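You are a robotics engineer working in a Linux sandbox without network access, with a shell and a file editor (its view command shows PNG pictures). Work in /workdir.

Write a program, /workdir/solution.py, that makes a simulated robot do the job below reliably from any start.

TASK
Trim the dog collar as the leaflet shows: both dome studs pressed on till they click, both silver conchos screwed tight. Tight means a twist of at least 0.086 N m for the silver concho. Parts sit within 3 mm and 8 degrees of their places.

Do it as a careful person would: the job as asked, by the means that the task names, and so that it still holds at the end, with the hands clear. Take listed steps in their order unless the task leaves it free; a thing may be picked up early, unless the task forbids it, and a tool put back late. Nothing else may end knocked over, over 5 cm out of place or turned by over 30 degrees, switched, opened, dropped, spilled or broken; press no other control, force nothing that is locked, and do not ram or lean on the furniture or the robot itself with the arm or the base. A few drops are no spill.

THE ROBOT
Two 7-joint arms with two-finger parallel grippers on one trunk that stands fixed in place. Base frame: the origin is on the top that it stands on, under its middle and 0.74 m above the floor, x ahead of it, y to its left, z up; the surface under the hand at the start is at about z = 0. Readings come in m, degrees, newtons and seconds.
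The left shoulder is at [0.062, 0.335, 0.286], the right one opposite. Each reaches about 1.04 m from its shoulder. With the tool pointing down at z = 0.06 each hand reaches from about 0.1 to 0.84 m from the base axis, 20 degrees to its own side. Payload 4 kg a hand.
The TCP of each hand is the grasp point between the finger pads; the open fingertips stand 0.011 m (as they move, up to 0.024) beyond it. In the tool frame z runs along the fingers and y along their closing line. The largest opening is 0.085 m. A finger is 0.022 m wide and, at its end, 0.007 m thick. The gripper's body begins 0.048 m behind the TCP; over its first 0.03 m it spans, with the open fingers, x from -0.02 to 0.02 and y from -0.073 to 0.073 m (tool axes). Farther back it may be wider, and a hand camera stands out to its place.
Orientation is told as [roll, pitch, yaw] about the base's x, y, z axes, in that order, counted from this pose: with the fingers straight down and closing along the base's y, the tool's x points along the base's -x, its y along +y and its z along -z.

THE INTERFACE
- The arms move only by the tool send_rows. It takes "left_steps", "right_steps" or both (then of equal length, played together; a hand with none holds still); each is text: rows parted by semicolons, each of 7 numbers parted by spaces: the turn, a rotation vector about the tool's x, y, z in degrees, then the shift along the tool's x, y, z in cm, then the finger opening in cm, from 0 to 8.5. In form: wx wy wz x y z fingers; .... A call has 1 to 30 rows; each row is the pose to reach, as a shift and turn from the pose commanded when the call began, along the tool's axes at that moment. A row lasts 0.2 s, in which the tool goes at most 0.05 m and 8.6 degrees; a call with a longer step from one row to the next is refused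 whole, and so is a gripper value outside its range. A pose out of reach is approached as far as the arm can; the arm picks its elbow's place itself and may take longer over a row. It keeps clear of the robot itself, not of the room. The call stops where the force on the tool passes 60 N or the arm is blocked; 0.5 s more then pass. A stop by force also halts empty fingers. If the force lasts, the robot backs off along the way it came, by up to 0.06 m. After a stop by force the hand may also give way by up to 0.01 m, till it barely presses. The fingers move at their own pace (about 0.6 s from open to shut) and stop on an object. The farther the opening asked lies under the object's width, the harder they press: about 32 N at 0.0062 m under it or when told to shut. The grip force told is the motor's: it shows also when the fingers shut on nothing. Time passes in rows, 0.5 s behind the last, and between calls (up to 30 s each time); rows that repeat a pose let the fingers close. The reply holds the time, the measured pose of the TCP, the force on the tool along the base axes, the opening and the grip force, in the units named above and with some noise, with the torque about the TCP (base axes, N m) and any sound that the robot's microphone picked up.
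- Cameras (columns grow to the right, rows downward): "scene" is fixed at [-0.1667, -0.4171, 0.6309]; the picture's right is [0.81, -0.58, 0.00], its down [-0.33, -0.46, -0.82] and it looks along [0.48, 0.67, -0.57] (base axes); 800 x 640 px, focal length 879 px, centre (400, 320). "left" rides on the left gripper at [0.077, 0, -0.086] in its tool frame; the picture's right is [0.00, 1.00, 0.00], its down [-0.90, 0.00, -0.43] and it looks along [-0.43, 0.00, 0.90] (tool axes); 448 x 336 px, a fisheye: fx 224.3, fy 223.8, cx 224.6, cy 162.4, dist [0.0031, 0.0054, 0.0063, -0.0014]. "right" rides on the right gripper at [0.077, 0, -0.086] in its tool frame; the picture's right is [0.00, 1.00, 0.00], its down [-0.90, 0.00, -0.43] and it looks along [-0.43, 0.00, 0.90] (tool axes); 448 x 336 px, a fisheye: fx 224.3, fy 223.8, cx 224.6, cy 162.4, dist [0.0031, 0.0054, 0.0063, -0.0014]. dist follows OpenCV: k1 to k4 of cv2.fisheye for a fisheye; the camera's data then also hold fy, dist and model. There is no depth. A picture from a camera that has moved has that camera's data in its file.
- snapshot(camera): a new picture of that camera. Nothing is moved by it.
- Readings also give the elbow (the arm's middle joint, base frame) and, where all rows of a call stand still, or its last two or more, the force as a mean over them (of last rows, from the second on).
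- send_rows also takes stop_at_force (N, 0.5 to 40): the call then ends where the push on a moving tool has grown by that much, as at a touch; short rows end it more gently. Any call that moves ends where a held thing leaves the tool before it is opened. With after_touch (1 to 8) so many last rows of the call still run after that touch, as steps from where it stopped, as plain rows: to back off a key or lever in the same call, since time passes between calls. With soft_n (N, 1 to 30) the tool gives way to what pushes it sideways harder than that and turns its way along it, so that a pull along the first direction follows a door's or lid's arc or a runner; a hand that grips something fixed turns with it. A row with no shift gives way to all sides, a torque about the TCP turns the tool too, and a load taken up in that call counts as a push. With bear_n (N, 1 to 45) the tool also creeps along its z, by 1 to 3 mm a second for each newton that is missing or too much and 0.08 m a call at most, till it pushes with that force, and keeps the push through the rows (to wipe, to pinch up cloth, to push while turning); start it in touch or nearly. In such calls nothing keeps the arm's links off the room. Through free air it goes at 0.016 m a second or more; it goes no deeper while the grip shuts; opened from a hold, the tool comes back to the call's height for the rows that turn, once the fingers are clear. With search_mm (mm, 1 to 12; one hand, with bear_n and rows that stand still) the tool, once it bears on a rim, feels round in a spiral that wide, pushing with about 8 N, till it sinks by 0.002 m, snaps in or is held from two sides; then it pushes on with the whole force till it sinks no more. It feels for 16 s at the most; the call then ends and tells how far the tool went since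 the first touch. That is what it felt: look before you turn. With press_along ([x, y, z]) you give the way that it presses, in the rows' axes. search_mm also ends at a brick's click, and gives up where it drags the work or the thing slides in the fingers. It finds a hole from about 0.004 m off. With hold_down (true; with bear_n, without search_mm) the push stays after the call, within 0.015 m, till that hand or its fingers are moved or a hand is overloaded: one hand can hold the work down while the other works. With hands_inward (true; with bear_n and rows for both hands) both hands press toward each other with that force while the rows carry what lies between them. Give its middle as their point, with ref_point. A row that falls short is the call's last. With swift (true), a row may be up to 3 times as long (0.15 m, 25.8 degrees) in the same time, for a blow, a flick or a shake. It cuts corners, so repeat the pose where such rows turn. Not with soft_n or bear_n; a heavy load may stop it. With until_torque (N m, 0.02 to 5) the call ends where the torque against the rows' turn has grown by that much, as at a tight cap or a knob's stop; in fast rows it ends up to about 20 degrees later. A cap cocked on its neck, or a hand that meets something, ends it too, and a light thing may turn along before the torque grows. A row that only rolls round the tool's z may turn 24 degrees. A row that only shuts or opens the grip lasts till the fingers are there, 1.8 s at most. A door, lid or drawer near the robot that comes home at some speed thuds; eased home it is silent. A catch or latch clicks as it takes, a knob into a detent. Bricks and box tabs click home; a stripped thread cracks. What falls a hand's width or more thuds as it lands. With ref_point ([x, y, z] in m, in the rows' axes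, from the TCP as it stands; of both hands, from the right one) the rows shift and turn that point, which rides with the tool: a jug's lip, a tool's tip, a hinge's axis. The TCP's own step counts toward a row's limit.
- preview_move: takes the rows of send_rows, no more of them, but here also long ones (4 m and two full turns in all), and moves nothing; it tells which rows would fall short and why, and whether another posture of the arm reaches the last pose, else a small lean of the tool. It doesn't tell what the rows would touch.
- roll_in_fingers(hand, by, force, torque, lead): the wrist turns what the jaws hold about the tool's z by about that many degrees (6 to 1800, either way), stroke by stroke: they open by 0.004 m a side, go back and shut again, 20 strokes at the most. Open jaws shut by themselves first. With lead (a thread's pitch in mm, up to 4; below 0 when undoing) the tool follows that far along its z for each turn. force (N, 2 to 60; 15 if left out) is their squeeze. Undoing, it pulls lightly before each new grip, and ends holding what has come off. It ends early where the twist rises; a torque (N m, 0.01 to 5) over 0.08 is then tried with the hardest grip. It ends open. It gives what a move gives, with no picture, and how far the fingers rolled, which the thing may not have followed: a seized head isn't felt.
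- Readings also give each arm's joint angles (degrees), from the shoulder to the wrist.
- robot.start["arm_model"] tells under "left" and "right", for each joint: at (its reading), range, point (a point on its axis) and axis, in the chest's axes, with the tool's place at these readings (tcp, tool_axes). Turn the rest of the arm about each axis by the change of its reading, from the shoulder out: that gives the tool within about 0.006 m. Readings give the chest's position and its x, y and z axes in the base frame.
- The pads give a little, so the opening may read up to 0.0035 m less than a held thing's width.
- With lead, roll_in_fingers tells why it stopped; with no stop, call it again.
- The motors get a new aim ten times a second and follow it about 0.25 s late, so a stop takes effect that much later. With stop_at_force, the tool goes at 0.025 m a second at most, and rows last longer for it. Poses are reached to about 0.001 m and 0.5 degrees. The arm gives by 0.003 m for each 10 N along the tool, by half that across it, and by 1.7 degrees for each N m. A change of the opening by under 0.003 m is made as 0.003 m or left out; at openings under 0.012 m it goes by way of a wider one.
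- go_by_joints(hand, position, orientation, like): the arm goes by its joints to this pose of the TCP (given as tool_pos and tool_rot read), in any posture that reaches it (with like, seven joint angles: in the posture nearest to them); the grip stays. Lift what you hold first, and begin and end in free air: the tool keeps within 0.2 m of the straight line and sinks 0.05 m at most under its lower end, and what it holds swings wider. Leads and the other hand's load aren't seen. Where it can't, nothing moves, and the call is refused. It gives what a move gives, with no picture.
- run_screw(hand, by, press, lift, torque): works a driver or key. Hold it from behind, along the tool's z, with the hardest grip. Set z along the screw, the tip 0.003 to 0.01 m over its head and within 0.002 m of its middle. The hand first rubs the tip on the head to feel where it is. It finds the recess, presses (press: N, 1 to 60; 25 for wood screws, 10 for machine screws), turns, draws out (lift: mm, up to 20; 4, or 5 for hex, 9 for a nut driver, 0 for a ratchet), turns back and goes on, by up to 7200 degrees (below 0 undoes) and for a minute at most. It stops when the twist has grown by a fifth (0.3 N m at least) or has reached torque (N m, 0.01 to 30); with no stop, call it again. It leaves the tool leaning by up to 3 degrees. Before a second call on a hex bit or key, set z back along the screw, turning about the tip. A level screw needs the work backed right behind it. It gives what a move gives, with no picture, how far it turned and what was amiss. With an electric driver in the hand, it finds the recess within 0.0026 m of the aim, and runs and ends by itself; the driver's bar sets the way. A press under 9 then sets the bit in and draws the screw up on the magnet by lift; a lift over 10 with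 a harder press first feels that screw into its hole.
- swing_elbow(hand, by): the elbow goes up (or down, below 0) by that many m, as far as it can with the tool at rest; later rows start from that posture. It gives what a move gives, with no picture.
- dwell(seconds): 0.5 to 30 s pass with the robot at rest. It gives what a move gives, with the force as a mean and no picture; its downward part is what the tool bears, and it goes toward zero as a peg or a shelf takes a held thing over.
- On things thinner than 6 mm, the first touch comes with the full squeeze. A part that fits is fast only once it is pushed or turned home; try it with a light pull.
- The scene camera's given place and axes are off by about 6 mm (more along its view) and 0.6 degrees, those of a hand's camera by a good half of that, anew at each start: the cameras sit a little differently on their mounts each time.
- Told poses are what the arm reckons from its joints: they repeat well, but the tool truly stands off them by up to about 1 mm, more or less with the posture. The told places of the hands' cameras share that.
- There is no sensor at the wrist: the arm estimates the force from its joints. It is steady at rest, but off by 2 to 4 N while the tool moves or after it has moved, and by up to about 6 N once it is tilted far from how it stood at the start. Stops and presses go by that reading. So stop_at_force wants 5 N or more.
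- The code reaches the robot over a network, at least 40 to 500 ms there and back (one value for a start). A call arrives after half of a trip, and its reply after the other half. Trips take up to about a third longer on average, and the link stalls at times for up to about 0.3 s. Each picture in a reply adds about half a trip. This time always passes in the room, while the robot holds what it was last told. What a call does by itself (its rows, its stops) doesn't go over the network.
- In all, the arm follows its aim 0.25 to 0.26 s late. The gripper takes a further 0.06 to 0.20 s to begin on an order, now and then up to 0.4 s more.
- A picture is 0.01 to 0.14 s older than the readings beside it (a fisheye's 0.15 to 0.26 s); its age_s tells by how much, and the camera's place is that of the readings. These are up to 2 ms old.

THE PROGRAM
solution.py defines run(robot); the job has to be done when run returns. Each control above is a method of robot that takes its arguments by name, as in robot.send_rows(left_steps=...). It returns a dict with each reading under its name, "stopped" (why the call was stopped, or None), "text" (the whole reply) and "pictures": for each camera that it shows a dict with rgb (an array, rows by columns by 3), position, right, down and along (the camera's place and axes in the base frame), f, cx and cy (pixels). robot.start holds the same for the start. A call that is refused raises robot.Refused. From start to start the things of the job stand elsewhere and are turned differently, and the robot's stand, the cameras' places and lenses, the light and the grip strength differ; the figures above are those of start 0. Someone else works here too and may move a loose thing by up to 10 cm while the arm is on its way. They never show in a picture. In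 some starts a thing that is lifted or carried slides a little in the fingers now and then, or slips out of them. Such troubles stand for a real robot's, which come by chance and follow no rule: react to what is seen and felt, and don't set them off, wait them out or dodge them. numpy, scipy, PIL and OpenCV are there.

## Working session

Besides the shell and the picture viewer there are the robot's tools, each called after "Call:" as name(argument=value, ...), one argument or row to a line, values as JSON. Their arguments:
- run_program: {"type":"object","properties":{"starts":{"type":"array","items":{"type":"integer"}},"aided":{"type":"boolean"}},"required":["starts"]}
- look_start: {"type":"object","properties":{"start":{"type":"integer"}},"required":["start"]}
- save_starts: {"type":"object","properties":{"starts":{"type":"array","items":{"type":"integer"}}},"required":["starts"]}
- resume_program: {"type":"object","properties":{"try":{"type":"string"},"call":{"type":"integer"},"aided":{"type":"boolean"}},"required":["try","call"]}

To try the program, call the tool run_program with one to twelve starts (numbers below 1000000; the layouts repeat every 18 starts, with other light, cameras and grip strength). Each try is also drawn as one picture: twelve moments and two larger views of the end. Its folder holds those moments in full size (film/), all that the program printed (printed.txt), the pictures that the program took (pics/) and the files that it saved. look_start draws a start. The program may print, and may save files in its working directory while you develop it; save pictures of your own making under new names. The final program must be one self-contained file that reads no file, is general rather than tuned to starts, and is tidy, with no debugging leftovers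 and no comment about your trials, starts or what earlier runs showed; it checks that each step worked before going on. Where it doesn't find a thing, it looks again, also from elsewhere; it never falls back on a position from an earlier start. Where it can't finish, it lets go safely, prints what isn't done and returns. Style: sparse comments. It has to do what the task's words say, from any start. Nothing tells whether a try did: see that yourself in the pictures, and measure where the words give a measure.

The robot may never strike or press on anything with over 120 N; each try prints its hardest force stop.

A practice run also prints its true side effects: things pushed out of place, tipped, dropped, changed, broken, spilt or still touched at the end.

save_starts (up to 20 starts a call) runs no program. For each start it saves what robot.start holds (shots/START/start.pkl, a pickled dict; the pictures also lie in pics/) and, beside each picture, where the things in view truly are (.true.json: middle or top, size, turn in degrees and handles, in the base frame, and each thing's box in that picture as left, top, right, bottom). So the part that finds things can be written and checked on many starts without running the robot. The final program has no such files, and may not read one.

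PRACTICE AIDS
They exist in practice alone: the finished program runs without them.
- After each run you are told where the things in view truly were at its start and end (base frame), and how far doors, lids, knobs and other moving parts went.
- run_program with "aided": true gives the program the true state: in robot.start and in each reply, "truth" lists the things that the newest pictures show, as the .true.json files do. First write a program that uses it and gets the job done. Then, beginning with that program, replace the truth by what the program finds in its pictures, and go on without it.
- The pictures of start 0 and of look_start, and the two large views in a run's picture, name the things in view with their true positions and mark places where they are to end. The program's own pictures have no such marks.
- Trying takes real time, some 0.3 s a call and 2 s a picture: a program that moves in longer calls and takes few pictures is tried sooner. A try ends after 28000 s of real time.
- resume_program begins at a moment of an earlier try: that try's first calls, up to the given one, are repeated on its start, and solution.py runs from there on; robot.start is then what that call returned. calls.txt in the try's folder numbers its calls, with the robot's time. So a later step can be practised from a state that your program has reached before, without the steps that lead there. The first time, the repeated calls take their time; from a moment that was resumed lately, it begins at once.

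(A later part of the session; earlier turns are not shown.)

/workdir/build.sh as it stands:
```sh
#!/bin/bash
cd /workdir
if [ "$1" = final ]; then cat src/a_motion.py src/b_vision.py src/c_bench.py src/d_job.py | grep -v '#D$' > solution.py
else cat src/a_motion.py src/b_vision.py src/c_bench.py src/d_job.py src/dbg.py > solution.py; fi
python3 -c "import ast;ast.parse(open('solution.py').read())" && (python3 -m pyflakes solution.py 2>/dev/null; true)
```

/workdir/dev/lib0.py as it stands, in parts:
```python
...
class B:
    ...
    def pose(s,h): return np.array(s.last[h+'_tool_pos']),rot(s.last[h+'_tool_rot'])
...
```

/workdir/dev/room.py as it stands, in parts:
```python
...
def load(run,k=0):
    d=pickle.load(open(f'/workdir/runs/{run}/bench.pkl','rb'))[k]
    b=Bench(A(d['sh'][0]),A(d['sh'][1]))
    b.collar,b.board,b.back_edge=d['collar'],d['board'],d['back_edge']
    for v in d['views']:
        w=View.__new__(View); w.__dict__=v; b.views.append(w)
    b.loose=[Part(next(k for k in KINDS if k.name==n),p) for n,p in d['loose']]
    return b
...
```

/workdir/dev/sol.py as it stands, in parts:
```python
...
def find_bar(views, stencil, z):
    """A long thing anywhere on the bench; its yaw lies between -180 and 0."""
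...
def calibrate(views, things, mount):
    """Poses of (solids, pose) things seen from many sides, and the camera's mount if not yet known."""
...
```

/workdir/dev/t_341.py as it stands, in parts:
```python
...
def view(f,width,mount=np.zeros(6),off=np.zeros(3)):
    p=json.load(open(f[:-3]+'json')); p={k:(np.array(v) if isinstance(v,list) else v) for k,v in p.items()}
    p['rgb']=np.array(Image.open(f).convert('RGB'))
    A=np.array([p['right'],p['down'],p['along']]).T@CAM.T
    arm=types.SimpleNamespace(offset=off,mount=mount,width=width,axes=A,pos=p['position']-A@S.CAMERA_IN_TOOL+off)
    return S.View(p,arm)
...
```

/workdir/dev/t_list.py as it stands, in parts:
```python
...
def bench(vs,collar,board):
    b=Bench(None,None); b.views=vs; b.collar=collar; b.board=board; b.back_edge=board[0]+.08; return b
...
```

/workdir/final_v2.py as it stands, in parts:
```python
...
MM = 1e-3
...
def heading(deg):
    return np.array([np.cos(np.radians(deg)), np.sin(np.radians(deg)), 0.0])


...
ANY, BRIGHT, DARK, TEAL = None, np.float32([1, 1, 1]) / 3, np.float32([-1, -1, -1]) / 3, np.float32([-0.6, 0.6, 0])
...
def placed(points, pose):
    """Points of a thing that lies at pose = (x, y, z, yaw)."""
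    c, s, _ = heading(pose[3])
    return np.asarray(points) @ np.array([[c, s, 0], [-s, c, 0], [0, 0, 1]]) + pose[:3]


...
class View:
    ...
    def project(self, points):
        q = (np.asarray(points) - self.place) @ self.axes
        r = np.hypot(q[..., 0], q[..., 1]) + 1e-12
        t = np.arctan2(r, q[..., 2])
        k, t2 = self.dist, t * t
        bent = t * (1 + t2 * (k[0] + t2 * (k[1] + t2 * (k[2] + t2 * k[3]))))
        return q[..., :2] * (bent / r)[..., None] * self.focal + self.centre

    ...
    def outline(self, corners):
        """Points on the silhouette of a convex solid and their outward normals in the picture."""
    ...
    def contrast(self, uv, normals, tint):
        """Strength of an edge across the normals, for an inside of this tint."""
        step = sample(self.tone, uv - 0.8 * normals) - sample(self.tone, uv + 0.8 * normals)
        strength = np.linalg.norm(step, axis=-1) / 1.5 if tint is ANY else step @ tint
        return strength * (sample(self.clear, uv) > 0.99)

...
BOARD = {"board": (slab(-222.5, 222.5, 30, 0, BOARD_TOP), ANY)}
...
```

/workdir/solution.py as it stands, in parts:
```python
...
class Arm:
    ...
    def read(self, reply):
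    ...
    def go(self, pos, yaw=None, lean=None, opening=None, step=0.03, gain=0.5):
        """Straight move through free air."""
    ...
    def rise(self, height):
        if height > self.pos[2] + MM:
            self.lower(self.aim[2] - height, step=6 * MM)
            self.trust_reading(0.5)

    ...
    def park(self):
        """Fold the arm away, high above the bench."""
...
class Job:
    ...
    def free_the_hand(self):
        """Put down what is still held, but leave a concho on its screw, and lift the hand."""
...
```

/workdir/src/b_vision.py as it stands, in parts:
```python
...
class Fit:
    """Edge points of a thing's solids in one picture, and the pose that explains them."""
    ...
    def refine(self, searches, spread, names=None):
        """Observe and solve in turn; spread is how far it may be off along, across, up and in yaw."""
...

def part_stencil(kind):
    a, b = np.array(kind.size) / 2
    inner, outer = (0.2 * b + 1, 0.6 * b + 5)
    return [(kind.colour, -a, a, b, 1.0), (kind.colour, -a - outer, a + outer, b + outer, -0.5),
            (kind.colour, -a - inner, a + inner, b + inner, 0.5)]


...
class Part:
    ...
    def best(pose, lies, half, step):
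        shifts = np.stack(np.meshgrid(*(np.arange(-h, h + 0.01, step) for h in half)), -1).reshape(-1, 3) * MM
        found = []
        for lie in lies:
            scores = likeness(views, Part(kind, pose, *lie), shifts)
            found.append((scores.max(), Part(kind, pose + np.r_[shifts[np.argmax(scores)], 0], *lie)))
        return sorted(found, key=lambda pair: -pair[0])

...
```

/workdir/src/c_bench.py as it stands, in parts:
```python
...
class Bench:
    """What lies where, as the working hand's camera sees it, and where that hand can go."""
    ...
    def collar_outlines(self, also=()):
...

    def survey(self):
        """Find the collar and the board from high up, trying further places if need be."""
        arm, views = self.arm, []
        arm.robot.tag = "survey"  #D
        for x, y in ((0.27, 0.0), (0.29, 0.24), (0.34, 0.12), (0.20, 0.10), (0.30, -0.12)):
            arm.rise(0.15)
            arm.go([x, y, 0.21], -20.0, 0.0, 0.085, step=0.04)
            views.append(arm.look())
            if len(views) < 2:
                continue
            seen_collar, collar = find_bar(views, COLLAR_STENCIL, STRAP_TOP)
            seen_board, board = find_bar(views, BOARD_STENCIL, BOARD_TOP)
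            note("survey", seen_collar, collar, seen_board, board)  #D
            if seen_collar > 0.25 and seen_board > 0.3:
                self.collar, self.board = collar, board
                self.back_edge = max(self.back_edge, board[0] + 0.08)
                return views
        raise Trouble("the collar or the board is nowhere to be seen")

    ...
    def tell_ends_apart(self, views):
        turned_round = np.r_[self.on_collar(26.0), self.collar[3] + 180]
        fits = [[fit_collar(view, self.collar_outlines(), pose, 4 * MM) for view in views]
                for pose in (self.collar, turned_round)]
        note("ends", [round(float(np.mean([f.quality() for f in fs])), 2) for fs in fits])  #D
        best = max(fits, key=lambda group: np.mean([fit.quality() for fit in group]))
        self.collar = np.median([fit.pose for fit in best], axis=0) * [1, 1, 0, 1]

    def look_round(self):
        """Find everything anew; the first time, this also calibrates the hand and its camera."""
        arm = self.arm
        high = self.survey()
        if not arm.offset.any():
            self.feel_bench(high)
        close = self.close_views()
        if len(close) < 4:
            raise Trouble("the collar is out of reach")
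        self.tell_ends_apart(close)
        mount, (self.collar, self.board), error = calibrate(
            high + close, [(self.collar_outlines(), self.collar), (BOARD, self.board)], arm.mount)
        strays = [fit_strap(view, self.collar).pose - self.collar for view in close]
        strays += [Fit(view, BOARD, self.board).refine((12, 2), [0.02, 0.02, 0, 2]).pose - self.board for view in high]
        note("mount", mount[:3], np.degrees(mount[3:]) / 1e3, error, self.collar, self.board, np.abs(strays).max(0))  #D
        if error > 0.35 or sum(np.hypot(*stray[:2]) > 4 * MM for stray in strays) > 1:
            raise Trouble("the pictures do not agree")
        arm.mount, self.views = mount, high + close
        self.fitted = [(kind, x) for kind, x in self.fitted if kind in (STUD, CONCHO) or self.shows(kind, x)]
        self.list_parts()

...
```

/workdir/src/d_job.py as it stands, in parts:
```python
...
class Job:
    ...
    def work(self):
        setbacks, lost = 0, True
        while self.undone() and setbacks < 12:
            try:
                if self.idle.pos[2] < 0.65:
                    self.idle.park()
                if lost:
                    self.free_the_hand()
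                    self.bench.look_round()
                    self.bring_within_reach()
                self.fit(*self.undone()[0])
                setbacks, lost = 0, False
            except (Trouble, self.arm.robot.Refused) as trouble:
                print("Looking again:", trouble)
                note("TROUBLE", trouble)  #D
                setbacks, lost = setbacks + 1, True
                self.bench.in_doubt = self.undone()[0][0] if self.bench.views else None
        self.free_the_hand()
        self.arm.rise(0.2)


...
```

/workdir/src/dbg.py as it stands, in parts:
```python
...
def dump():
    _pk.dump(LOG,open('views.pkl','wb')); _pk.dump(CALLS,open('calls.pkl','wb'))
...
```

```bash
cd /workdir && cat > dev/t_slide.py <<'EOF'
import sys, json, glob, pickle, os, numpy as np
sys.path.insert(0,'/workdir/dev'); sys.argv=['x','051_start341']
from t_341 import view, S
from multiprocessing import Pool
def truth(st):
    d=json.load(open(f'/workdir/shots/{st%18}/pics/000_scene.true.json')); d=d['things'] if 'things' in d else next(v for v in d.values() if isinstance(v,list))
    return {t['name']:t for t in d}
def one(run):
    fs=sorted(glob.glob(f'/workdir/runs/{run}/pics/*_right.png'))[1:11]
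    if len(fs)<10: return None
    zs=[json.load(open(f[:-3]+'json'))['position'][2] for f in fs]
    if not (min(zs[:2])>.28 and max(zs[2:])<.23): return None
    n=2
    high=[view(f,0.085) for f in fs[:2]]; close=[view(f,0.06) for f in fs[2:]]
    b=S.Bench(None,None)
    sc,b.collar=S.find_bar(high,S.COLLAR_STENCIL,S.STRAP_TOP); sb,b.board=S.find_bar(high,S.BOARD_STENCIL,S.BOARD_TOP)
    b0=b.board.copy(); c0=b.collar.copy()
    b.tell_ends_apart(close)
    mount,(c,bd),err=S.calibrate(high+close,[(b.collar_outlines(),b.collar),(S.BOARD,b.board)],np.zeros(6))
    return run,fs,b0,c0,mount,c,bd,err
if __name__=='__main__':
    runs=[r for r in sorted(os.listdir('/workdir/runs')) if r[:3] in('039','040','045','047','051','046','048','050')]
    with Pool(2) as p: R=[r for r in p.map(one,runs) if r]
    pickle.dump(R,open('/workdir/dev/cal_all.pkl','wb')); print(len(R),len(runs))
EOF
time python3 dev/t_slide.py
```

```text
69 75
real	2m53.472s
user	5m34.640s
sys	0m0.939s
```

```bash
cd /workdir && cat > dev/t_slide2.py <<'EOF'
import sys, pickle, numpy as np
sys.path.insert(0,'/workdir/dev')
from t_slide import *
from final_v2 import *
def centre_board(views, pose):
    steps = np.arange(-0.03, 0.03, 0.5 * MM)[:, None, None] * heading(pose[3])
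    score = np.zeros(len(steps))
    for view in views:
        points, normals = view.outline(placed(BOARD["board"][0], pose))
        ends = abs((points - pose[:3]) @ heading(pose[3])) > 0.222
        if ends.any():
            strength = view.contrast(view.project(points[ends] + steps), normals[ends], DARK)
            score += np.sqrt(np.clip(strength, 0, 0.6) + 0.01).sum(1)
    k=np.argmax(score); far=abs(np.arange(len(score))-k)>8
    return pose + np.r_[steps[k, 0], 0], score[k], score[far].max(), np.median(score)
for run,fs,b0,c0,mount,c,bd,err in pickle.load(open('/workdir/dev/cal_all.pkl','rb')):
    st=int(run.split('start')[1]); T=truth(st); tb=np.array(T['peg board']['centre'])*[1,1,0]
    V=[view(f,0.085 if i<2 else 0.06,mount) for i,f in enumerate(fs)]
    new,s,s2,med=centre_board(V,bd)
    h=heading(bd[3]); tc=np.array(T['dog collar']['centre'])*[1,1,0]
    e=lambda p:(p[:3]-tb)@h*1e3
    ce=(c[:3]-tc)@heading(c[3])*1e3
    c0e=(c0[:3]-c[:3])@heading(c[3])*1e3
    print(f'{run} L{st%18:2d} stencil {e(b0):5.1f} old {e(bd):5.1f} new {e(new):5.1f}  peak {s:.0f} second {s2:.0f} med {med:.0f} | collar {ce:5.1f} stencil {c0e if abs(c0e)<abs(c0e-26) else c0e-26:5.1f}')
EOF
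python3 dev/t_slide2.py
```

```text
039_start200 L 2 stencil   0.0 old   0.6 new   0.6  peak 68 second 48 med 36 | collar   3.2 stencil  -0.9
039_start201 L 3 stencil  -0.9 old  -1.0 new  -1.0  peak 60 second 41 med 35 | collar   3.3 stencil   2.0
039_start202 L 4 stencil  -2.1 old   0.2 new   0.2  peak 79 second 53 med 37 | collar   3.6 stencil   1.2
039_start203 L 5 stencil  -0.0 old  -0.4 new  -0.4  peak 62 second 44 med 34 | collar   4.4 stencil  -2.3
039_start204 L 6 stencil   4.0 old   1.1 new   1.1  peak 70 second 42 med 33 | collar   3.1 stencil  -4.1
039_start205 L 7 stencil  -1.8 old  -1.0 new  -1.0  peak 72 second 42 med 34 | collar   3.9 stencil   0.7
039_start206 L 8 stencil  -2.0 old  -0.1 new  -0.1  peak 73 second 47 med 36 | collar   2.6 stencil  -3.7
039_start207 L 9 stencil  -3.8 old  -0.6 new  -0.6  peak 64 second 46 med 36 | collar   4.1 stencil  -2.1
040_start300 L12 stencil  -0.9 old   0.0 new   0.0  peak 79 second 43 med 35 | collar   4.6 stencil  -3.6
040_start301 L13 stencil  -2.2 old  -0.3 new  -0.3  peak 62 second 39 med 32 | collar   3.5 stencil  -0.9
040_start302 L14 stencil  -7.4 old  -1.1 new  -1.1  peak 67 second 43 med 31 | collar   3.5 stencil  -9.6
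040_start303 L15 stencil  -1.9 old   0.8 new   0.8  peak 72 second 45 med 36 | collar   3.6 stencil   1.4
040_start304 L16 stencil  -0.2 old   1.1 new   1.1  peak 58 second 40 med 35 | collar   3.7 stencil   2.4
040_start305 L17 stencil  -3.8 old  -0.1 new  -0.1  peak 62 second 41 med 33 | collar   3.5 stencil  -6.1
040_start306 L 0 stencil   1.0 old  -0.2 new  -0.2  peak 79 second 54 med 40 | collar   3.7 stencil  -6.8
040_start308 L 2 stencil  -2.0 old  -0.2 new  -0.2  peak 69 second 45 med 37 | collar   4.1 stencil   4.2
040_start309 L 3 stencil   1.1 old  -1.0 new  -1.0  peak 63 second 43 med 36 | collar   3.1 stencil   0.7
040_start310 L 4 stencil   0.1 old  -0.6 new  -0.1  peak 75 second 52 med 35 | collar   4.1 stencil  -3.7
040_start311 L 5 stencil   2.0 old  -0.2 new  -0.2  peak 68 second 43 med 36 | collar   4.1 stencil   2.2
045_start312 L 6 stencil   8.0 old  -0.0 new  -0.0  peak 71 second 45 med 34 | collar   4.5 stencil  -5.5
045_start313 L 7 stencil  -3.9 old  -1.6 new  -1.6  peak 66 second 40 med 33 | collar   4.2 stencil   0.4
045_start314 L 8 stencil   2.0 old   0.1 new   0.1  peak 68 second 46 med 34 | collar   2.9 stencil  -0.5
045_start315 L 9 stencil  -5.8 old   1.7 new   2.2  peak 71 second 48 med 36 | collar   5.2 stencil  -4.9
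045_start316 L10 stencil   0.1 old  -0.6 new  -0.6  peak 63 second 36 med 34 | collar   2.8 stencil   0.4
045_start317 L11 stencil   2.0 old  -1.0 new  -1.0  peak 67 second 43 med 33 | collar   4.1 stencil  -4.0
045_start318 L12 stencil   1.0 old   0.4 new   0.4  peak 78 second 47 med 38 | collar   4.4 stencil  -1.5
045_start319 L13 stencil  -0.1 old   0.4 new   0.4  peak 72 second 43 med 33 | collar   3.3 stencil  -3.9
045_start320 L14 stencil   2.5 old  -0.5 new  -0.5  peak 67 second 42 med 32 | collar   3.6 stencil  -0.3
045_start321 L15 stencil   2.3 old   0.6 new   0.6  peak 70 second 44 med 37 | collar   3.5 stencil  -2.4
045_start322 L16 stencil   1.8 old  -0.4 new  -0.4  peak 58 second 39 med 35 | collar   2.0 stencil   0.1
045_start323 L17 stencil  -5.9 old   0.1 new   0.1  peak 60 second 43 med 35 | collar   3.4 stencil  -2.7
046_start308 L 2 stencil  -2.0 old  -0.6 new  -0.6  peak 68 second 47 med 37 | collar   4.2 stencil   4.2
046_start312 L 6 stencil   8.0 old  -0.3 new  -0.3  peak 71 second 46 med 34 | collar   4.6 stencil  -5.5
046_start313 L 7 stencil  -3.9 old  -1.6 new  -1.6  peak 66 second 39 med 33 | collar   4.2 stencil   0.4
046_start317 L11 stencil   2.0 old  -1.0 new  -1.0  peak 67 second 42 med 32 | collar   4.1 stencil  -4.0
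046_start321 L15 stencil   2.3 old   0.8 new   0.8  peak 70 second 45 med 36 | collar   3.4 stencil  -2.4
046_start323 L17 stencil  -5.9 old  -0.0 new  -0.0  peak 60 second 43 med 35 | collar   3.4 stencil  -2.7
047_start324 L 0 stencil   1.1 old   1.0 new   1.5  peak 75 second 50 med 37 | collar   3.0 stencil  -3.2
047_start326 L 2 stencil   4.0 old   0.5 new   0.5  peak 64 second 47 med 36 | collar   2.9 stencil  -6.9
047_start327 L 3 stencil   4.0 old  -1.1 new  -1.1  peak 65 second 44 med 37 | collar   3.3 stencil  -0.6
047_start328 L 4 stencil  -0.5 old  -1.1 new  -1.1  peak 81 second 50 med 37 | collar   4.1 stencil  -2.2
047_start329 L 5 stencil   0.0 old   0.7 new   1.2  peak 68 second 42 med 35 | collar   5.0 stencil   1.0
047_start330 L 6 stencil   2.0 old  -0.0 new  -0.0  peak 67 second 44 med 33 | collar   4.3 stencil  -3.4
047_start331 L 7 stencil   2.3 old   0.9 new   0.9  peak 68 second 42 med 31 | collar   2.1 stencil   0.7
047_start332 L 8 stencil  -4.0 old  -0.3 new  -0.3  peak 72 second 44 med 34 | collar   4.0 stencil   3.2
047_start333 L 9 stencil   2.1 old   0.7 new   0.7  peak 67 second 43 med 35 | collar   4.2 stencil   1.5
047_start334 L10 stencil   2.0 old  -0.2 new  -0.2  peak 61 second 38 med 34 | collar   3.0 stencil   0.7
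047_start335 L11 stencil   2.0 old  -0.3 new  -0.3  peak 71 second 42 med 34 | collar   3.7 stencil  -6.0
048_start340 L16 stencil   9.8 old  -0.2 new  -0.2  peak 58 second 36 med 33 | collar   2.7 stencil   3.7
048_start358 L16 stencil   0.2 old   0.9 new   0.9  peak 59 second 37 med 32 | collar   2.7 stencil   4.2
048_start376 L16 stencil   3.9 old   0.1 new   0.1  peak 59 second 40 med 34 | collar   3.0 stencil  -0.6
048_start394 L16 stencil  -0.1 old  -0.3 new  -0.3  peak 57 second 40 med 35 | collar   2.4 stencil   1.7
050_start317 L11 stencil   2.0 old  -1.2 new  -1.2  peak 66 second 43 med 33 | collar   4.2 stencil  -4.1
050_start325 L 1 stencil   5.0 old  -1.1 new  -1.1  peak 62 second 37 med 33 | collar   6.1 stencil  -7.1
050_start326 L 2 stencil   4.0 old   0.4 new   0.4  peak 63 second 47 med 36 | collar   2.9 stencil  -2.8
050_start340 L16 stencil   9.8 old  -0.4 new  -0.4  peak 58 second 37 med 33 | collar   2.6 stencil   5.8
050_start379 L 1 stencil   3.0 old   0.7 new   0.7  peak 63 second 36 med 34 | collar   4.5 stencil  -1.5
051_start336 L12 stencil  -0.8 old   0.7 new   0.7  peak 73 second 43 med 35 | collar   4.5 stencil  -5.9
051_start337 L13 stencil  -0.2 old  -0.2 new  -0.2  peak 65 second 40 med 32 | collar   3.5 stencil  -4.8
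051_start338 L14 stencil  -1.2 old  -0.7 new  -0.7  peak 71 second 39 med 33 | collar   3.4 stencil  -1.3
051_start339 L15 stencil   4.8 old   0.5 new   0.5  peak 73 second 46 med 37 | collar   4.3 stencil  -5.2
051_start341 L17 stencil  -9.8 old  -8.3 new   0.7  peak 65 second 42 med 35 | collar   3.5 stencil  -4.2
051_start342 L 0 stencil  -3.0 old   0.1 new   0.1  peak 77 second 48 med 38 | collar   2.8 stencil   6.9
051_start344 L 2 stencil  -0.0 old   0.6 new   0.6  peak 74 second 46 med 37 | collar   3.1 stencil   0.8
051_start345 L 3 stencil  -2.6 old  -1.5 new  -1.5  peak 64 second 44 med 36 | collar   3.0 stencil  -0.8
051_start346 L 4 stencil   3.3 old  -0.3 new  -0.3  peak 80 second 51 med 36 | collar   4.1 stencil  -3.7
051_start347 L 5 stencil   0.0 old   0.3 new   0.3  peak 70 second 44 med 37 | collar   4.6 stencil  -0.3
051_start397 L 1 stencil   3.0 old  -0.0 new  -0.0  peak 62 second 37 med 34 | collar   5.2 stencil  -4.2
051_start412 L16 stencil   9.6 old   1.0 new   1.0  peak 57 second 38 med 34 | collar   3.2 stencil   2.5
```

```bash
cd /workdir && cp -r src dev/src_v2 && python3 - <<'EOF'
def sub(f,a,b):
    s=open(f).read(); assert s.count(a)==1,(f,a,s.count(a)); open(f,'w').write(s.replace(a,b))
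sub('src/b_vision.py','''def part_stencil(kind):''','''def centre_board(views, pose):
    """Slide the board's pose lengthwise to where its ends fit the pictures best."""
    steps = np.arange(-0.03, 0.03, 0.5 * MM)[:, None, None] * heading(pose[3])
    score = np.zeros(len(steps))
    for view in views:
        points, normals = view.outline(placed(BOARD["board"][0], pose))
        ends = abs((points - pose[:3]) @ heading(pose[3])) > 0.222
        if ends.any():
            strength = view.contrast(view.project(points[ends] + steps), normals[ends], DARK)
            score += np.sqrt(np.clip(strength, 0, 0.6) + 0.01).sum(1)
    return pose + np.r_[steps[np.argmax(score), 0], 0]


def part_stencil(kind):''')
sub('src/c_bench.py','def survey(self):','def survey(self, aside):')
sub('src/c_bench.py','arm.go([x, y, 0.21]','arm.go([x, y - aside, 0.21]')
sub('src/c_bench.py','def look_round(self):','def look_round(self, aside):')
sub('src/c_bench.py','high = self.survey()','high = self.survey(aside)')
sub('src/c_bench.py','''        mount, (self.collar, self.board), error = calibrate(
            high + close, [(self.collar_outlines(), self.collar), (BOARD, self.board)], arm.mount)
''','''        mount, (self.collar, board), error = calibrate(
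            high + close, [(self.collar_outlines(), self.collar), (BOARD, self.board)], arm.mount)
        self.board = centre_board(high + close, board)
''')
sub('src/d_job.py','self.bench.look_round()','self.bench.look_round(aside=(0.0, 0.0, 0.025, 0.05)[setbacks % 4])')
EOF
./build.sh final && diff final_v2.py solution.py; tail -22 src/d_job.py
cat > dev/t_341c.py <<'EOF'
import sys,glob; sys.path.insert(0,'/workdir/dev'); sys.argv=['x','051_start341']
from t_341 import view
import solution as S, numpy as np, pickle
# later surveys too: parts taken off the board, collar partly trimmed
for run,fs,b0,c0,mount,c,bd,err in pickle.load(open('/workdir/dev/cal_all.pkl','rb')):
    V=[view(f,0.085 if i<2 else 0.06,mount) for i,f in enumerate(fs)]
    new=S.centre_board(V,bd)
    st=[S.Fit(v,S.BOARD,new).refine((12,2),[.02,.02,0,2]).pose-new for v in V[:2]]
    d=[round(float(np.hypot(*s[:2]))*1e3,1) for s in st]
    # start 20 mm off either way
    o=[np.linalg.norm(S.centre_board(V,new+np.r_[k*S.heading(new[3]),0])[:2]-new[:2])*1e3 for k in(-.02,.02)]
    if max(d)>2 or max(o)>1 or '341' in run: print(run,d,np.round(o,1))
print('done')
EOF
python3 dev/t_341c.py
```

```text
515a516,528
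> def centre_board(views, pose):
>     """Slide the board's pose lengthwise to where its ends fit the pictures best."""
>     steps = np.arange(-0.03, 0.03, 0.5 * MM)[:, None, None] * heading(pose[3])
>     score = np.zeros(len(steps))
>     for view in views:
>         points, normals = view.outline(placed(BOARD["board"][0], pose))
>         ends = abs((points - pose[:3]) @ heading(pose[3])) > 0.222
>         if ends.any():
>             strength = view.contrast(view.project(points[ends] + steps), normals[ends], DARK)
>             score += np.sqrt(np.clip(strength, 0, 0.6) + 0.01).sum(1)
>     return pose + np.r_[steps[np.argmax(score), 0], 0]
> 
> 
780c793
<     def survey(self):
---
>     def survey(self, aside):
785c798
<             arm.go([x, y, 0.21], -20.0, 0.0, 0.085, step=0.04)
---
>             arm.go([x, y - aside, 0.21], -20.0, 0.0, 0.085, step=0.04)
827c840
<     def look_round(self):
---
>     def look_round(self, aside):
830c843
<         high = self.survey()
---
>         high = self.survey(aside)
837c850
<         mount, (self.collar, self.board), error = calibrate(
---
>         mount, (self.collar, board), error = calibrate(
838a852
>         self.board = centre_board(high + close, board)
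1373c1387
<                     self.bench.look_round()
---
>                     self.bench.look_round(aside=(0.0, 0.0, 0.025, 0.05)[setbacks % 4])
                self.fit(*self.undone()[0])
                setbacks, lost = 0, False
            except (Trouble, self.arm.robot.Refused) as trouble:
                print("Looking again:", trouble)
                note("TROUBLE", trouble)  #D
                setbacks, lost = setbacks + 1, True
                self.bench.in_doubt = self.undone()[0][0] if self.bench.views else None
        self.free_the_hand()
        self.arm.rise(0.2)


def run(robot):
    robot = Spy(robot); ROBOT.append(robot)  #D
    job = Job(robot)
    try:
        job.work()
    except (Trouble, robot.Refused) as trouble:
        print("Stopped:", trouble)
    finally:  #D
        dump()  #D
    left = [kind.name for kind, _ in job.undone()]
    print("Not done: " + ", ".join(left) if left else "The collar is trimmed.")
051_start341 [1.2, 0.4] [0. 0.]
051_start342 [0.2, 2.8] [0. 0.]
done
```

```bash
cd /workdir && cat > dev/t_late.py <<'EOF'
import sys,glob,json; sys.path.insert(0,'/workdir/dev'); sys.argv=['x','051_start341']
from t_341 import view
import solution as S, numpy as np, pickle
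n=0
for run,fs,b0,c0,mount,c,bd,err in pickle.load(open('/workdir/dev/cal_all.pkl','rb')):
    F=sorted(glob.glob(f'/workdir/runs/{run}/pics/*_right.png'),key=lambda f:int(f.split('/')[-1].split('_')[0]))[1:]
    z=[json.load(open(f[:-3]+'json'))['position'][2] for f in F]
    for i in range(10,len(F)-9):
        if z[i]>.28 and z[i+1]>.28 and z[i-1]<.28 and max(z[i+2:i+10])<.23:
            V=[view(f,0.085 if k<2 else 0.06,mount) for k,f in enumerate(F[i:i+10])]
            sb,b=S.find_bar(V[:2],S.BOARD_STENCIL,S.BOARD_TOP)
            _,(old,),_=S.calibrate(V,[(S.BOARD,b)],mount)
            new=S.centre_board(V,old); h=S.heading(bd[3]); n+=1
            print(run,i,'old %.1f new %.1f'%((old-bd)[:3]@h*1e3,(new-bd)[:3]@h*1e3))
print(n)
EOF
python3 dev/t_late.py
cp solution.py final_v3.py
cat >> solution.py <<'EOF'


def run(robot):
    job = Job(robot)
    job.idle.park()
    for aside in (0.05, 0.025):
        try:
            job.free_the_hand()
            job.bench.look_round(aside)
            b = job.bench
            print(aside, "collar", b.collar.round(4), "board", b.board.round(4), [(p.kind.name, p.on_peg) for p in b.loose])
        except (Trouble, robot.Refused) as trouble:
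            print(aside, "TROUBLE", trouble)
    job.arm.rise(0.2)
EOF
```

```text
039_start203 38 old 0.0 new 0.0
039_start207 45 old 0.0 new 0.0
039_start207 71 old 0.0 new 0.0
039_start207 97 old 0.0 new 0.5
040_start301 13 old 0.2 new 0.2
040_start301 28 old 0.1 new 0.1
040_start301 43 old 0.2 new 0.2
040_start301 58 old 0.4 new 0.4
040_start301 73 old 0.7 new 0.7
040_start301 88 old 0.2 new 0.2
040_start301 103 old 0.5 new 0.5
040_start301 118 old 0.4 new 0.4
040_start301 133 old 0.3 new 0.3
040_start301 148 old 0.7 new 0.7
040_start301 163 old 0.5 new 0.5
040_start303 13 old -0.3 new -0.3
040_start304 42 old 0.4 new 0.4
040_start305 13 old -0.2 new -0.2
040_start305 43 old -0.3 new -0.3
040_start306 13 old -0.4 new -0.4
040_start309 43 old 0.2 new 0.2
045_start312 41 old -0.3 new -0.3
045_start313 41 old -0.2 new -0.2
045_start315 43 old 0.3 new 0.3
045_start315 58 old 0.5 new 0.5
045_start320 43 old -0.1 new -0.1
045_start321 45 old 6.1 new 6.1
045_start322 16 old 0.1 new 0.1
045_start322 53 old -0.1 new -0.1
045_start323 43 old -0.1 new -0.1
045_start323 60 old -0.1 new -0.1
045_start323 77 old -0.0 new -0.0
045_start323 93 old -0.2 new 0.3
046_start313 38 old -0.2 new -0.2
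046_start313 62 old -3.8 new -3.8
047_start330 23 old -0.7 new -0.7
047_start333 24 old 0.1 new 0.1
047_start334 41 old -0.0 new -0.0
048_start340 10 old -0.0 new -0.0
048_start358 10 old 0.2 new 0.2
048_start376 10 old 0.0 new 0.0
048_start394 10 old -0.0 new -0.0
050_start325 12 old -0.0 new -0.0
050_start379 30 old -0.2 new -0.2
050_start379 47 old -0.1 new -0.1
051_start337 13 old 0.0 new 0.0
051_start337 62 old -0.1 new 0.4
051_start341 10 old 8.3 new 8.3
051_start341 20 old 8.4 new 8.4
051_start341 30 old 8.4 new 8.4
051_start341 42 old 8.5 new 8.5
051_start342 13 old 0.0 new 0.0
051_start342 61 old 0.1 new 0.6
051_start346 13 old -0.2 new 0.3
051_start346 30 old -0.3 new -0.3
55
```

Call:
run_program(
  starts=[341,397,412,342,344,339],
  aided=false,
)

```text
start 341: the program ran to its end; ended at 107 s after 52 calls; force stops 0; side effects: none; picture: runs/052_start341/film.png
truly, at the start (base frame, m): dog collar middle [0.247, 0.101, 0.006], turned -106.0 degrees; brass plate middle [0.383, 0.031, 0.018], turned -92.0 degrees; leather rosette middle [0.39, 0.226, 0.019], turned -92.0 degrees; leather rosette middle [0.378, -0.102, 0.019], turned -92.0 degrees; silver concho middle [0.387, 0.161, 0.022], turned 88.0 degrees; dome stud middle [0.386, 0.108, 0.022], turned 88.0 degrees; silver concho middle [0.376, -0.164, 0.022], turned 88.0 degrees; dome stud middle [0.38, -0.046, 0.022], turned 88.0 degrees; collar leaflet middle [0.578, 0.029, 0.133], turned -86.0 degrees; peg board middle [0.383, 0.034, 0.01], turned -92.0 degrees; maul head middle [0.42, -0.295, 0.031], turned -90.0 degrees; leather ring middle [0.33, -0.24, 0.006], turned -90.0 degrees; leather ring middle [0.26, -0.24, 0.006], turned -90.0 degrees; leather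 ring middle [0.33, -0.31, 0.006], turned -90.0 degrees; leather ring middle [0.26, -0.31, 0.006], turned -90.0 degrees
truly, at the end (base frame, m): dog collar middle [0.247, 0.101, 0.006], turned -106.0 degrees; brass plate middle [0.383, 0.031, 0.018], turned -92.0 degrees; leather rosette middle [0.39, 0.226, 0.019], turned -92.0 degrees; leather rosette middle [0.378, -0.102, 0.019], turned -92.0 degrees; silver concho middle [0.387, 0.161, 0.022], turned 88.0 degrees; dome stud middle [0.386, 0.108, 0.022], turned 88.0 degrees; silver concho middle [0.376, -0.164, 0.022], turned 88.0 degrees; dome stud middle [0.38, -0.046, 0.022], turned 88.0 degrees; peg board middle [0.383, 0.034, 0.01], turned -92.0 degrees; collar leaflet middle [0.578, 0.029, 0.133], turned -86.0 degrees; leather ring middle [0.33, -0.24, 0.006], turned -90.0 degrees; leather ring middle [0.26, -0.24, 0.006], turned -90.0 degrees; maul head middle [0.42, -0.295, 0.031], turned -90.0 degrees; leather ring middle [0.33, -0.31, 0.006], turned -90.0 degrees; leather ring middle [0.26, -0.31, 0.006], turned -90.0 degrees
0.05 collar [ 2.469000e-01  9.750000e-02  0.000000e+00 -1.057006e+02] board [ 3.84400e-01  3.33000e-02  0.00000e+00 -9.21089e+01] [('rosette', True), ('concho', True), ('stud', True), ('plate', True), ('stud', True), ('rosette', True), ('concho', True)]
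0.025 collar [ 2.46900e-01  9.74000e-02  0.00000e+00 -1.05692e+02] board [ 3.84400e-01  3.35000e-02  0.00000e+00 -9.21238e+01] [('rosette', True), ('concho', True), ('stud', True), ('plate', True), ('stud', True), ('rosette', True), ('concho', True)]

start 397: the program ran to its end; ended at 88 s after 48 calls; force stops 0; side effects: none; picture: runs/052_start397/film.png
truly, at the start (base frame, m): dog collar middle [0.18, 0.339, 0.006], turned 90.0 degrees; brass plate middle [0.257, 0.29, 0.018], turned -90.0 degrees; leather rosette middle [0.257, 0.485, 0.019], turned -90.0 degrees; leather rosette middle [0.256, 0.157, 0.019], turned -90.0 degrees; silver concho middle [0.257, 0.42, 0.022], turned 90.0 degrees; dome stud middle [0.257, 0.367, 0.022], turned 90.0 degrees; silver concho middle [0.256, 0.095, 0.022], turned 90.0 degrees; dome stud middle [0.256, 0.213, 0.022], turned 90.0 degrees; collar leaflet middle [0.421, 0.263, 0.133], turned -84.0 degrees; maul head middle [0.27, -0.095, 0.031], turned -90.0 degrees; leather ring middle [0.18, -0.04, 0.006], turned -90.0 degrees; leather ring middle [0.18, -0.11, 0.006], turned -90.0 degrees; peg board middle [0.257, 0.293, 0.01], turned -90.0 degrees; maul leaflet middle [0.469, -0.25, 0.133], turned -90.0 degrees; leather ring middle [0.11, -0.04, 0.006], turned -90.0 degrees; leather ring middle [0.11, -0.11, 0.006], turned -90.0 degrees
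truly, at the end (base frame, m): dog collar middle [0.18, 0.339, 0.006], turned 90.0 degrees; brass plate middle [0.257, 0.29, 0.018], turned -90.0 degrees; leather rosette middle [0.257, 0.485, 0.019], turned -90.0 degrees; leather rosette middle [0.256, 0.157, 0.019], turned -90.0 degrees; silver concho middle [0.257, 0.42, 0.022], turned 90.0 degrees; dome stud middle [0.257, 0.367, 0.022], turned 90.0 degrees; silver concho middle [0.256, 0.095, 0.022], turned 90.0 degrees; dome stud middle [0.256, 0.213, 0.022], turned 90.0 degrees; peg board middle [0.257, 0.293, 0.01], turned -90.0 degrees; collar leaflet middle [0.421, 0.263, 0.133], turned -84.0 degrees; leather ring middle [0.18, -0.04, 0.006], turned -90.0 degrees; leather ring middle [0.11, -0.04, 0.006], turned -90.0 degrees; maul head middle [0.27, -0.095, 0.031], turned -90.0 degrees; leather ring middle [0.18, -0.11, 0.006], turned -90.0 degrees; leather ring middle [0.11, -0.11, 0.006], turned -90.0 degrees
0.05 collar [ 0.1789  0.3445  0.     90.2017] board [  0.2561   0.2929   0.     -90.0449] [('rosette', True), ('concho', True), ('stud', True), ('plate', True), ('stud', True), ('rosette', True), ('concho', True)]
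0.025 collar [ 0.1791  0.3443  0.     90.0941] board [  0.2561   0.2929   0.     -90.0815] [('rosette', True), ('concho', True), ('stud', True), ('plate', True), ('stud', True), ('rosette', True), ('concho', True)]

start 412: the program ran to its end; ended at 93 s after 52 calls; force stops 0; side effects: none; picture: runs/052_start412/film.png
truly, at the start (base frame, m): dog collar middle [0.206, 0.396, 0.006], turned -82.0 degrees; brass plate middle [0.352, 0.265, 0.018], turned -87.0 degrees; leather rosette middle [0.34, 0.46, 0.019], turned -87.0 degrees; leather rosette middle [0.359, 0.132, 0.019], turned -87.0 degrees; silver concho middle [0.344, 0.395, 0.022], turned 93.0 degrees; dome stud middle [0.347, 0.342, 0.022], turned 93.0 degrees; silver concho middle [0.363, 0.071, 0.022], turned 93.0 degrees; dome stud middle [0.356, 0.188, 0.022], turned 93.0 degrees; collar leaflet middle [0.521, 0.203, 0.133], turned -88.0 degrees; maul head middle [0.32, -0.095, 0.031], turned -90.0 degrees; leather ring middle [0.23, -0.04, 0.006], turned -90.0 degrees; leather ring middle [0.23, -0.11, 0.006], turned -90.0 degrees; peg board middle [0.351, 0.268, 0.01], turned -87.0 degrees; leather ring middle [0.16, -0.04, 0.006], turned -90.0 degrees; maul leaflet middle [0.519, -0.25, 0.133], turned -90.0 degrees; leather ring middle [0.16, -0.11, 0.006], turned -90.0 degrees
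truly, at the end (base frame, m): dog collar middle [0.206, 0.396, 0.006], turned -82.0 degrees; brass plate middle [0.352, 0.265, 0.018], turned -87.0 degrees; leather rosette middle [0.34, 0.46, 0.019], turned -87.0 degrees; leather rosette middle [0.359, 0.132, 0.019], turned -87.0 degrees; silver concho middle [0.344, 0.395, 0.022], turned 93.0 degrees; dome stud middle [0.347, 0.342, 0.022], turned 93.0 degrees; silver concho middle [0.363, 0.071, 0.022], turned 93.0 degrees; dome stud middle [0.356, 0.188, 0.022], turned 93.0 degrees; peg board middle [0.351, 0.268, 0.01], turned -87.0 degrees; collar leaflet middle [0.521, 0.203, 0.133], turned -88.0 degrees; leather ring middle [0.23, -0.04, 0.006], turned -90.0 degrees; leather ring middle [0.16, -0.04, 0.006], turned -90.0 degrees; maul head middle [0.32, -0.095, 0.031], turned -90.0 degrees; leather ring middle [0.23, -0.11, 0.006], turned -90.0 degrees; leather ring middle [0.16, -0.11, 0.006], turned -90.0 degrees
0.05 collar [  0.2058   0.393    0.     -81.621 ] board [  0.3516   0.2672   0.     -86.7266] [('rosette', True), ('concho', True), ('stud', True), ('plate', True), ('stud', True), ('rosette', True), ('concho', True)]
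0.025 collar [  0.2058   0.3927   0.     -81.5428] board [  0.3515   0.2671   0.     -86.7633] [('rosette', True), ('concho', True), ('stud', True), ('plate', True), ('stud', True), ('rosette', True), ('concho', True)]

start 342: the program ran to its end; ended at 95 s after 52 calls; force stops 0; side effects: none; picture: runs/052_start342/film.png
truly, at the start (base frame, m): dog collar middle [0.193, 0.177, 0.006], turned 99.0 degrees; brass plate middle [0.385, 0.069, 0.018], turned -91.0 degrees; leather rosette middle [0.388, 0.264, 0.019], turned -91.0 degrees; leather rosette middle [0.383, -0.064, 0.019], turned -91.0 degrees; silver concho middle [0.387, 0.199, 0.022], turned 89.0 degrees; dome stud middle [0.386, 0.146, 0.022], turned 89.0 degrees; silver concho middle [0.382, -0.126, 0.022], turned 89.0 degrees; dome stud middle [0.383, -0.008, 0.022], turned 89.0 degrees; collar leaflet middle [0.571, 0.16, 0.133], turned -90.0 degrees; peg board middle [0.385, 0.071, 0.01], turned -91.0 degrees; leather ring middle [0.33, -0.24, 0.006], turned -90.0 degrees; maul head middle [0.42, -0.295, 0.031], turned -90.0 degrees; leather ring middle [0.26, -0.24, 0.006], turned -90.0 degrees; leather ring middle [0.33, -0.31, 0.006], turned -90.0 degrees; leather ring middle [0.26, -0.31, 0.006], turned -90.0 degrees
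truly, at the end (base frame, m): dog collar middle [0.193, 0.177, 0.006], turned 99.0 degrees; brass plate middle [0.385, 0.069, 0.018], turned -91.0 degrees; leather rosette middle [0.388, 0.264, 0.019], turned -91.0 degrees; leather rosette middle [0.383, -0.064, 0.019], turned -91.0 degrees; silver concho middle [0.387, 0.199, 0.022], turned 89.0 degrees; dome stud middle [0.386, 0.146, 0.022], turned 89.0 degrees; silver concho middle [0.382, -0.126, 0.022], turned 89.0 degrees; dome stud middle [0.383, -0.008, 0.022], turned 89.0 degrees; peg board middle [0.385, 0.071, 0.01], turned -91.0 degrees; collar leaflet middle [0.571, 0.16, 0.133], turned -90.0 degrees; leather ring middle [0.26, -0.24, 0.006], turned -90.0 degrees; leather ring middle [0.33, -0.24, 0.006], turned -90.0 degrees
0.05 collar [ 0.1917  0.1799  0.     98.8138] board [ 3.85100e-01  7.06000e-02  0.00000e+00 -9.10353e+01] [('rosette', True), ('concho', True), ('stud', True), ('plate', True), ('stud', True), ('rosette', True), ('concho', True)]
0.025 collar [ 0.1918  0.1797  0.     98.8191] board [ 3.85100e-01  7.05000e-02  0.00000e+00 -9.10101e+01] [('rosette', True), ('concho', True), ('stud', True), ('plate', True), ('stud', True), ('rosette', True), ('concho', True)]

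start 344: the program ran to its end; ended at 104 s after 52 calls; force stops 0; side effects: none; picture: runs/052_start344/film.png
truly, at the start (base frame, m): dog collar middle [0.192, 0.2, 0.006], turned 92.0 degrees; brass plate middle [0.305, 0.078, 0.018], turned -90.0 degrees; leather rosette middle [0.305, 0.273, 0.019], turned -90.0 degrees; leather rosette middle [0.305, -0.055, 0.019], turned -90.0 degrees; silver concho middle [0.305, 0.208, 0.022], turned 90.0 degrees; dome stud middle [0.305, 0.155, 0.022], turned 90.0 degrees; silver concho middle [0.305, -0.117, 0.022], turned 90.0 degrees; dome stud middle [0.305, 0.001, 0.022], turned 90.0 degrees; collar leaflet middle [0.462, 0.093, 0.133], turned -92.0 degrees; peg board middle [0.305, 0.08, 0.01], turned -90.0 degrees; maul head middle [0.32, -0.295, 0.031], turned -90.0 degrees; leather ring middle [0.23, -0.24, 0.006], turned -90.0 degrees
truly, at the end (base frame, m): dog collar middle [0.192, 0.2, 0.006], turned 92.0 degrees; brass plate middle [0.305, 0.078, 0.018], turned -90.0 degrees; leather rosette middle [0.305, 0.273, 0.019], turned -90.0 degrees; leather rosette middle [0.305, -0.055, 0.019], turned -90.0 degrees; silver concho middle [0.305, 0.208, 0.022], turned 90.0 degrees; dome stud middle [0.305, 0.155, 0.022], turned 90.0 degrees; silver concho middle [0.305, -0.117, 0.022], turned 90.0 degrees; dome stud middle [0.305, 0.001, 0.022], turned 90.0 degrees; peg board middle [0.305, 0.08, 0.01], turned -90.0 degrees; collar leaflet middle [0.462, 0.093, 0.133], turned -92.0 degrees
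0.05 collar [ 0.1914  0.2032  0.     92.2891] board [ 3.05800e-01  7.97000e-02  0.00000e+00 -9.00669e+01] [('rosette', True), ('concho', True), ('stud', True), ('plate', True), ('stud', True), ('rosette', True), ('concho', True)]
0.025 collar [ 0.1913  0.2033  0.     92.3182] board [ 3.05800e-01  7.97000e-02  0.00000e+00 -9.00482e+01] [('rosette', True), ('concho', True), ('stud', True), ('plate', True), ('stud', True), ('rosette', True), ('concho', True)]

start 339: the program ran to its end; ended at 92 s after 52 calls; force stops 0; side effects: none; picture: runs/052_start339/film.png
truly, at the start (base frame, m): dog collar middle [0.264, 0.201, 0.006], turned 92.0 degrees; brass plate middle [0.371, 0.099, 0.018], turned -97.0 degrees; leather rosette middle [0.394, 0.293, 0.019], turned -97.0 degrees; leather rosette middle [0.355, -0.033, 0.019], turned -97.0 degrees; silver concho middle [0.386, 0.228, 0.022], turned 83.0 degrees; dome stud middle [0.38, 0.176, 0.022], turned 83.0 degrees; silver concho middle [0.348, -0.095, 0.022], turned 83.0 degrees; dome stud middle [0.362, 0.023, 0.022], turned 83.0 degrees; peg board middle [0.371, 0.102, 0.01], turned -97.0 degrees; collar leaflet middle [0.587, 0.189, 0.133], turned -95.0 degrees; leather ring middle [0.33, -0.24, 0.006], turned -90.0 degrees; leather ring middle [0.26, -0.24, 0.006], turned -90.0 degrees; maul head middle [0.42, -0.295, 0.031], turned -90.0 degrees
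truly, at the end (base frame, m): dog collar middle [0.264, 0.201, 0.006], turned 92.0 degrees; brass plate middle [0.371, 0.099, 0.018], turned -97.0 degrees; leather rosette middle [0.394, 0.293, 0.019], turned -97.0 degrees; leather rosette middle [0.355, -0.033, 0.019], turned -97.0 degrees; silver concho middle [0.386, 0.228, 0.022], turned 83.0 degrees; dome stud middle [0.38, 0.176, 0.022], turned 83.0 degrees; silver concho middle [0.348, -0.095, 0.022], turned 83.0 degrees; dome stud middle [0.362, 0.023, 0.022], turned 83.0 degrees; peg board middle [0.371, 0.102, 0.01], turned -97.0 degrees; collar leaflet middle [0.587, 0.189, 0.133], turned -95.0 degrees
0.05 collar [ 0.2625  0.2048 -0.     91.5963] board [  0.3705   0.1016   0.     -96.7303] [('rosette', True), ('concho', True), ('stud', True), ('plate', True), ('stud', True), ('rosette', True), ('concho', True)]
0.025 collar [ 0.2625  0.205   0.     91.555 ] board [  0.3705   0.1013   0.     -96.793 ] [('rosette', True), ('concho', True), ('stud', True), ('plate', True), ('stud', True), ('rosette', True), ('concho', True)]
```

```bash
cd /workdir && ./build.sh final && md5sum solution.py final_v3.py && awk 'length>120' solution.py | wc -l && grep -n "open(\|note(\|#D\|truth" solution.py; for s in 348 349 350 351 352 353 355 359 360 364 415 430; do ls -d runs/*_start$s 2>/dev/null; done
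```

```text
6fc0c8370e53946232e956bef7005ac6  solution.py
6fc0c8370e53946232e956bef7005ac6  final_v3.py
0
```

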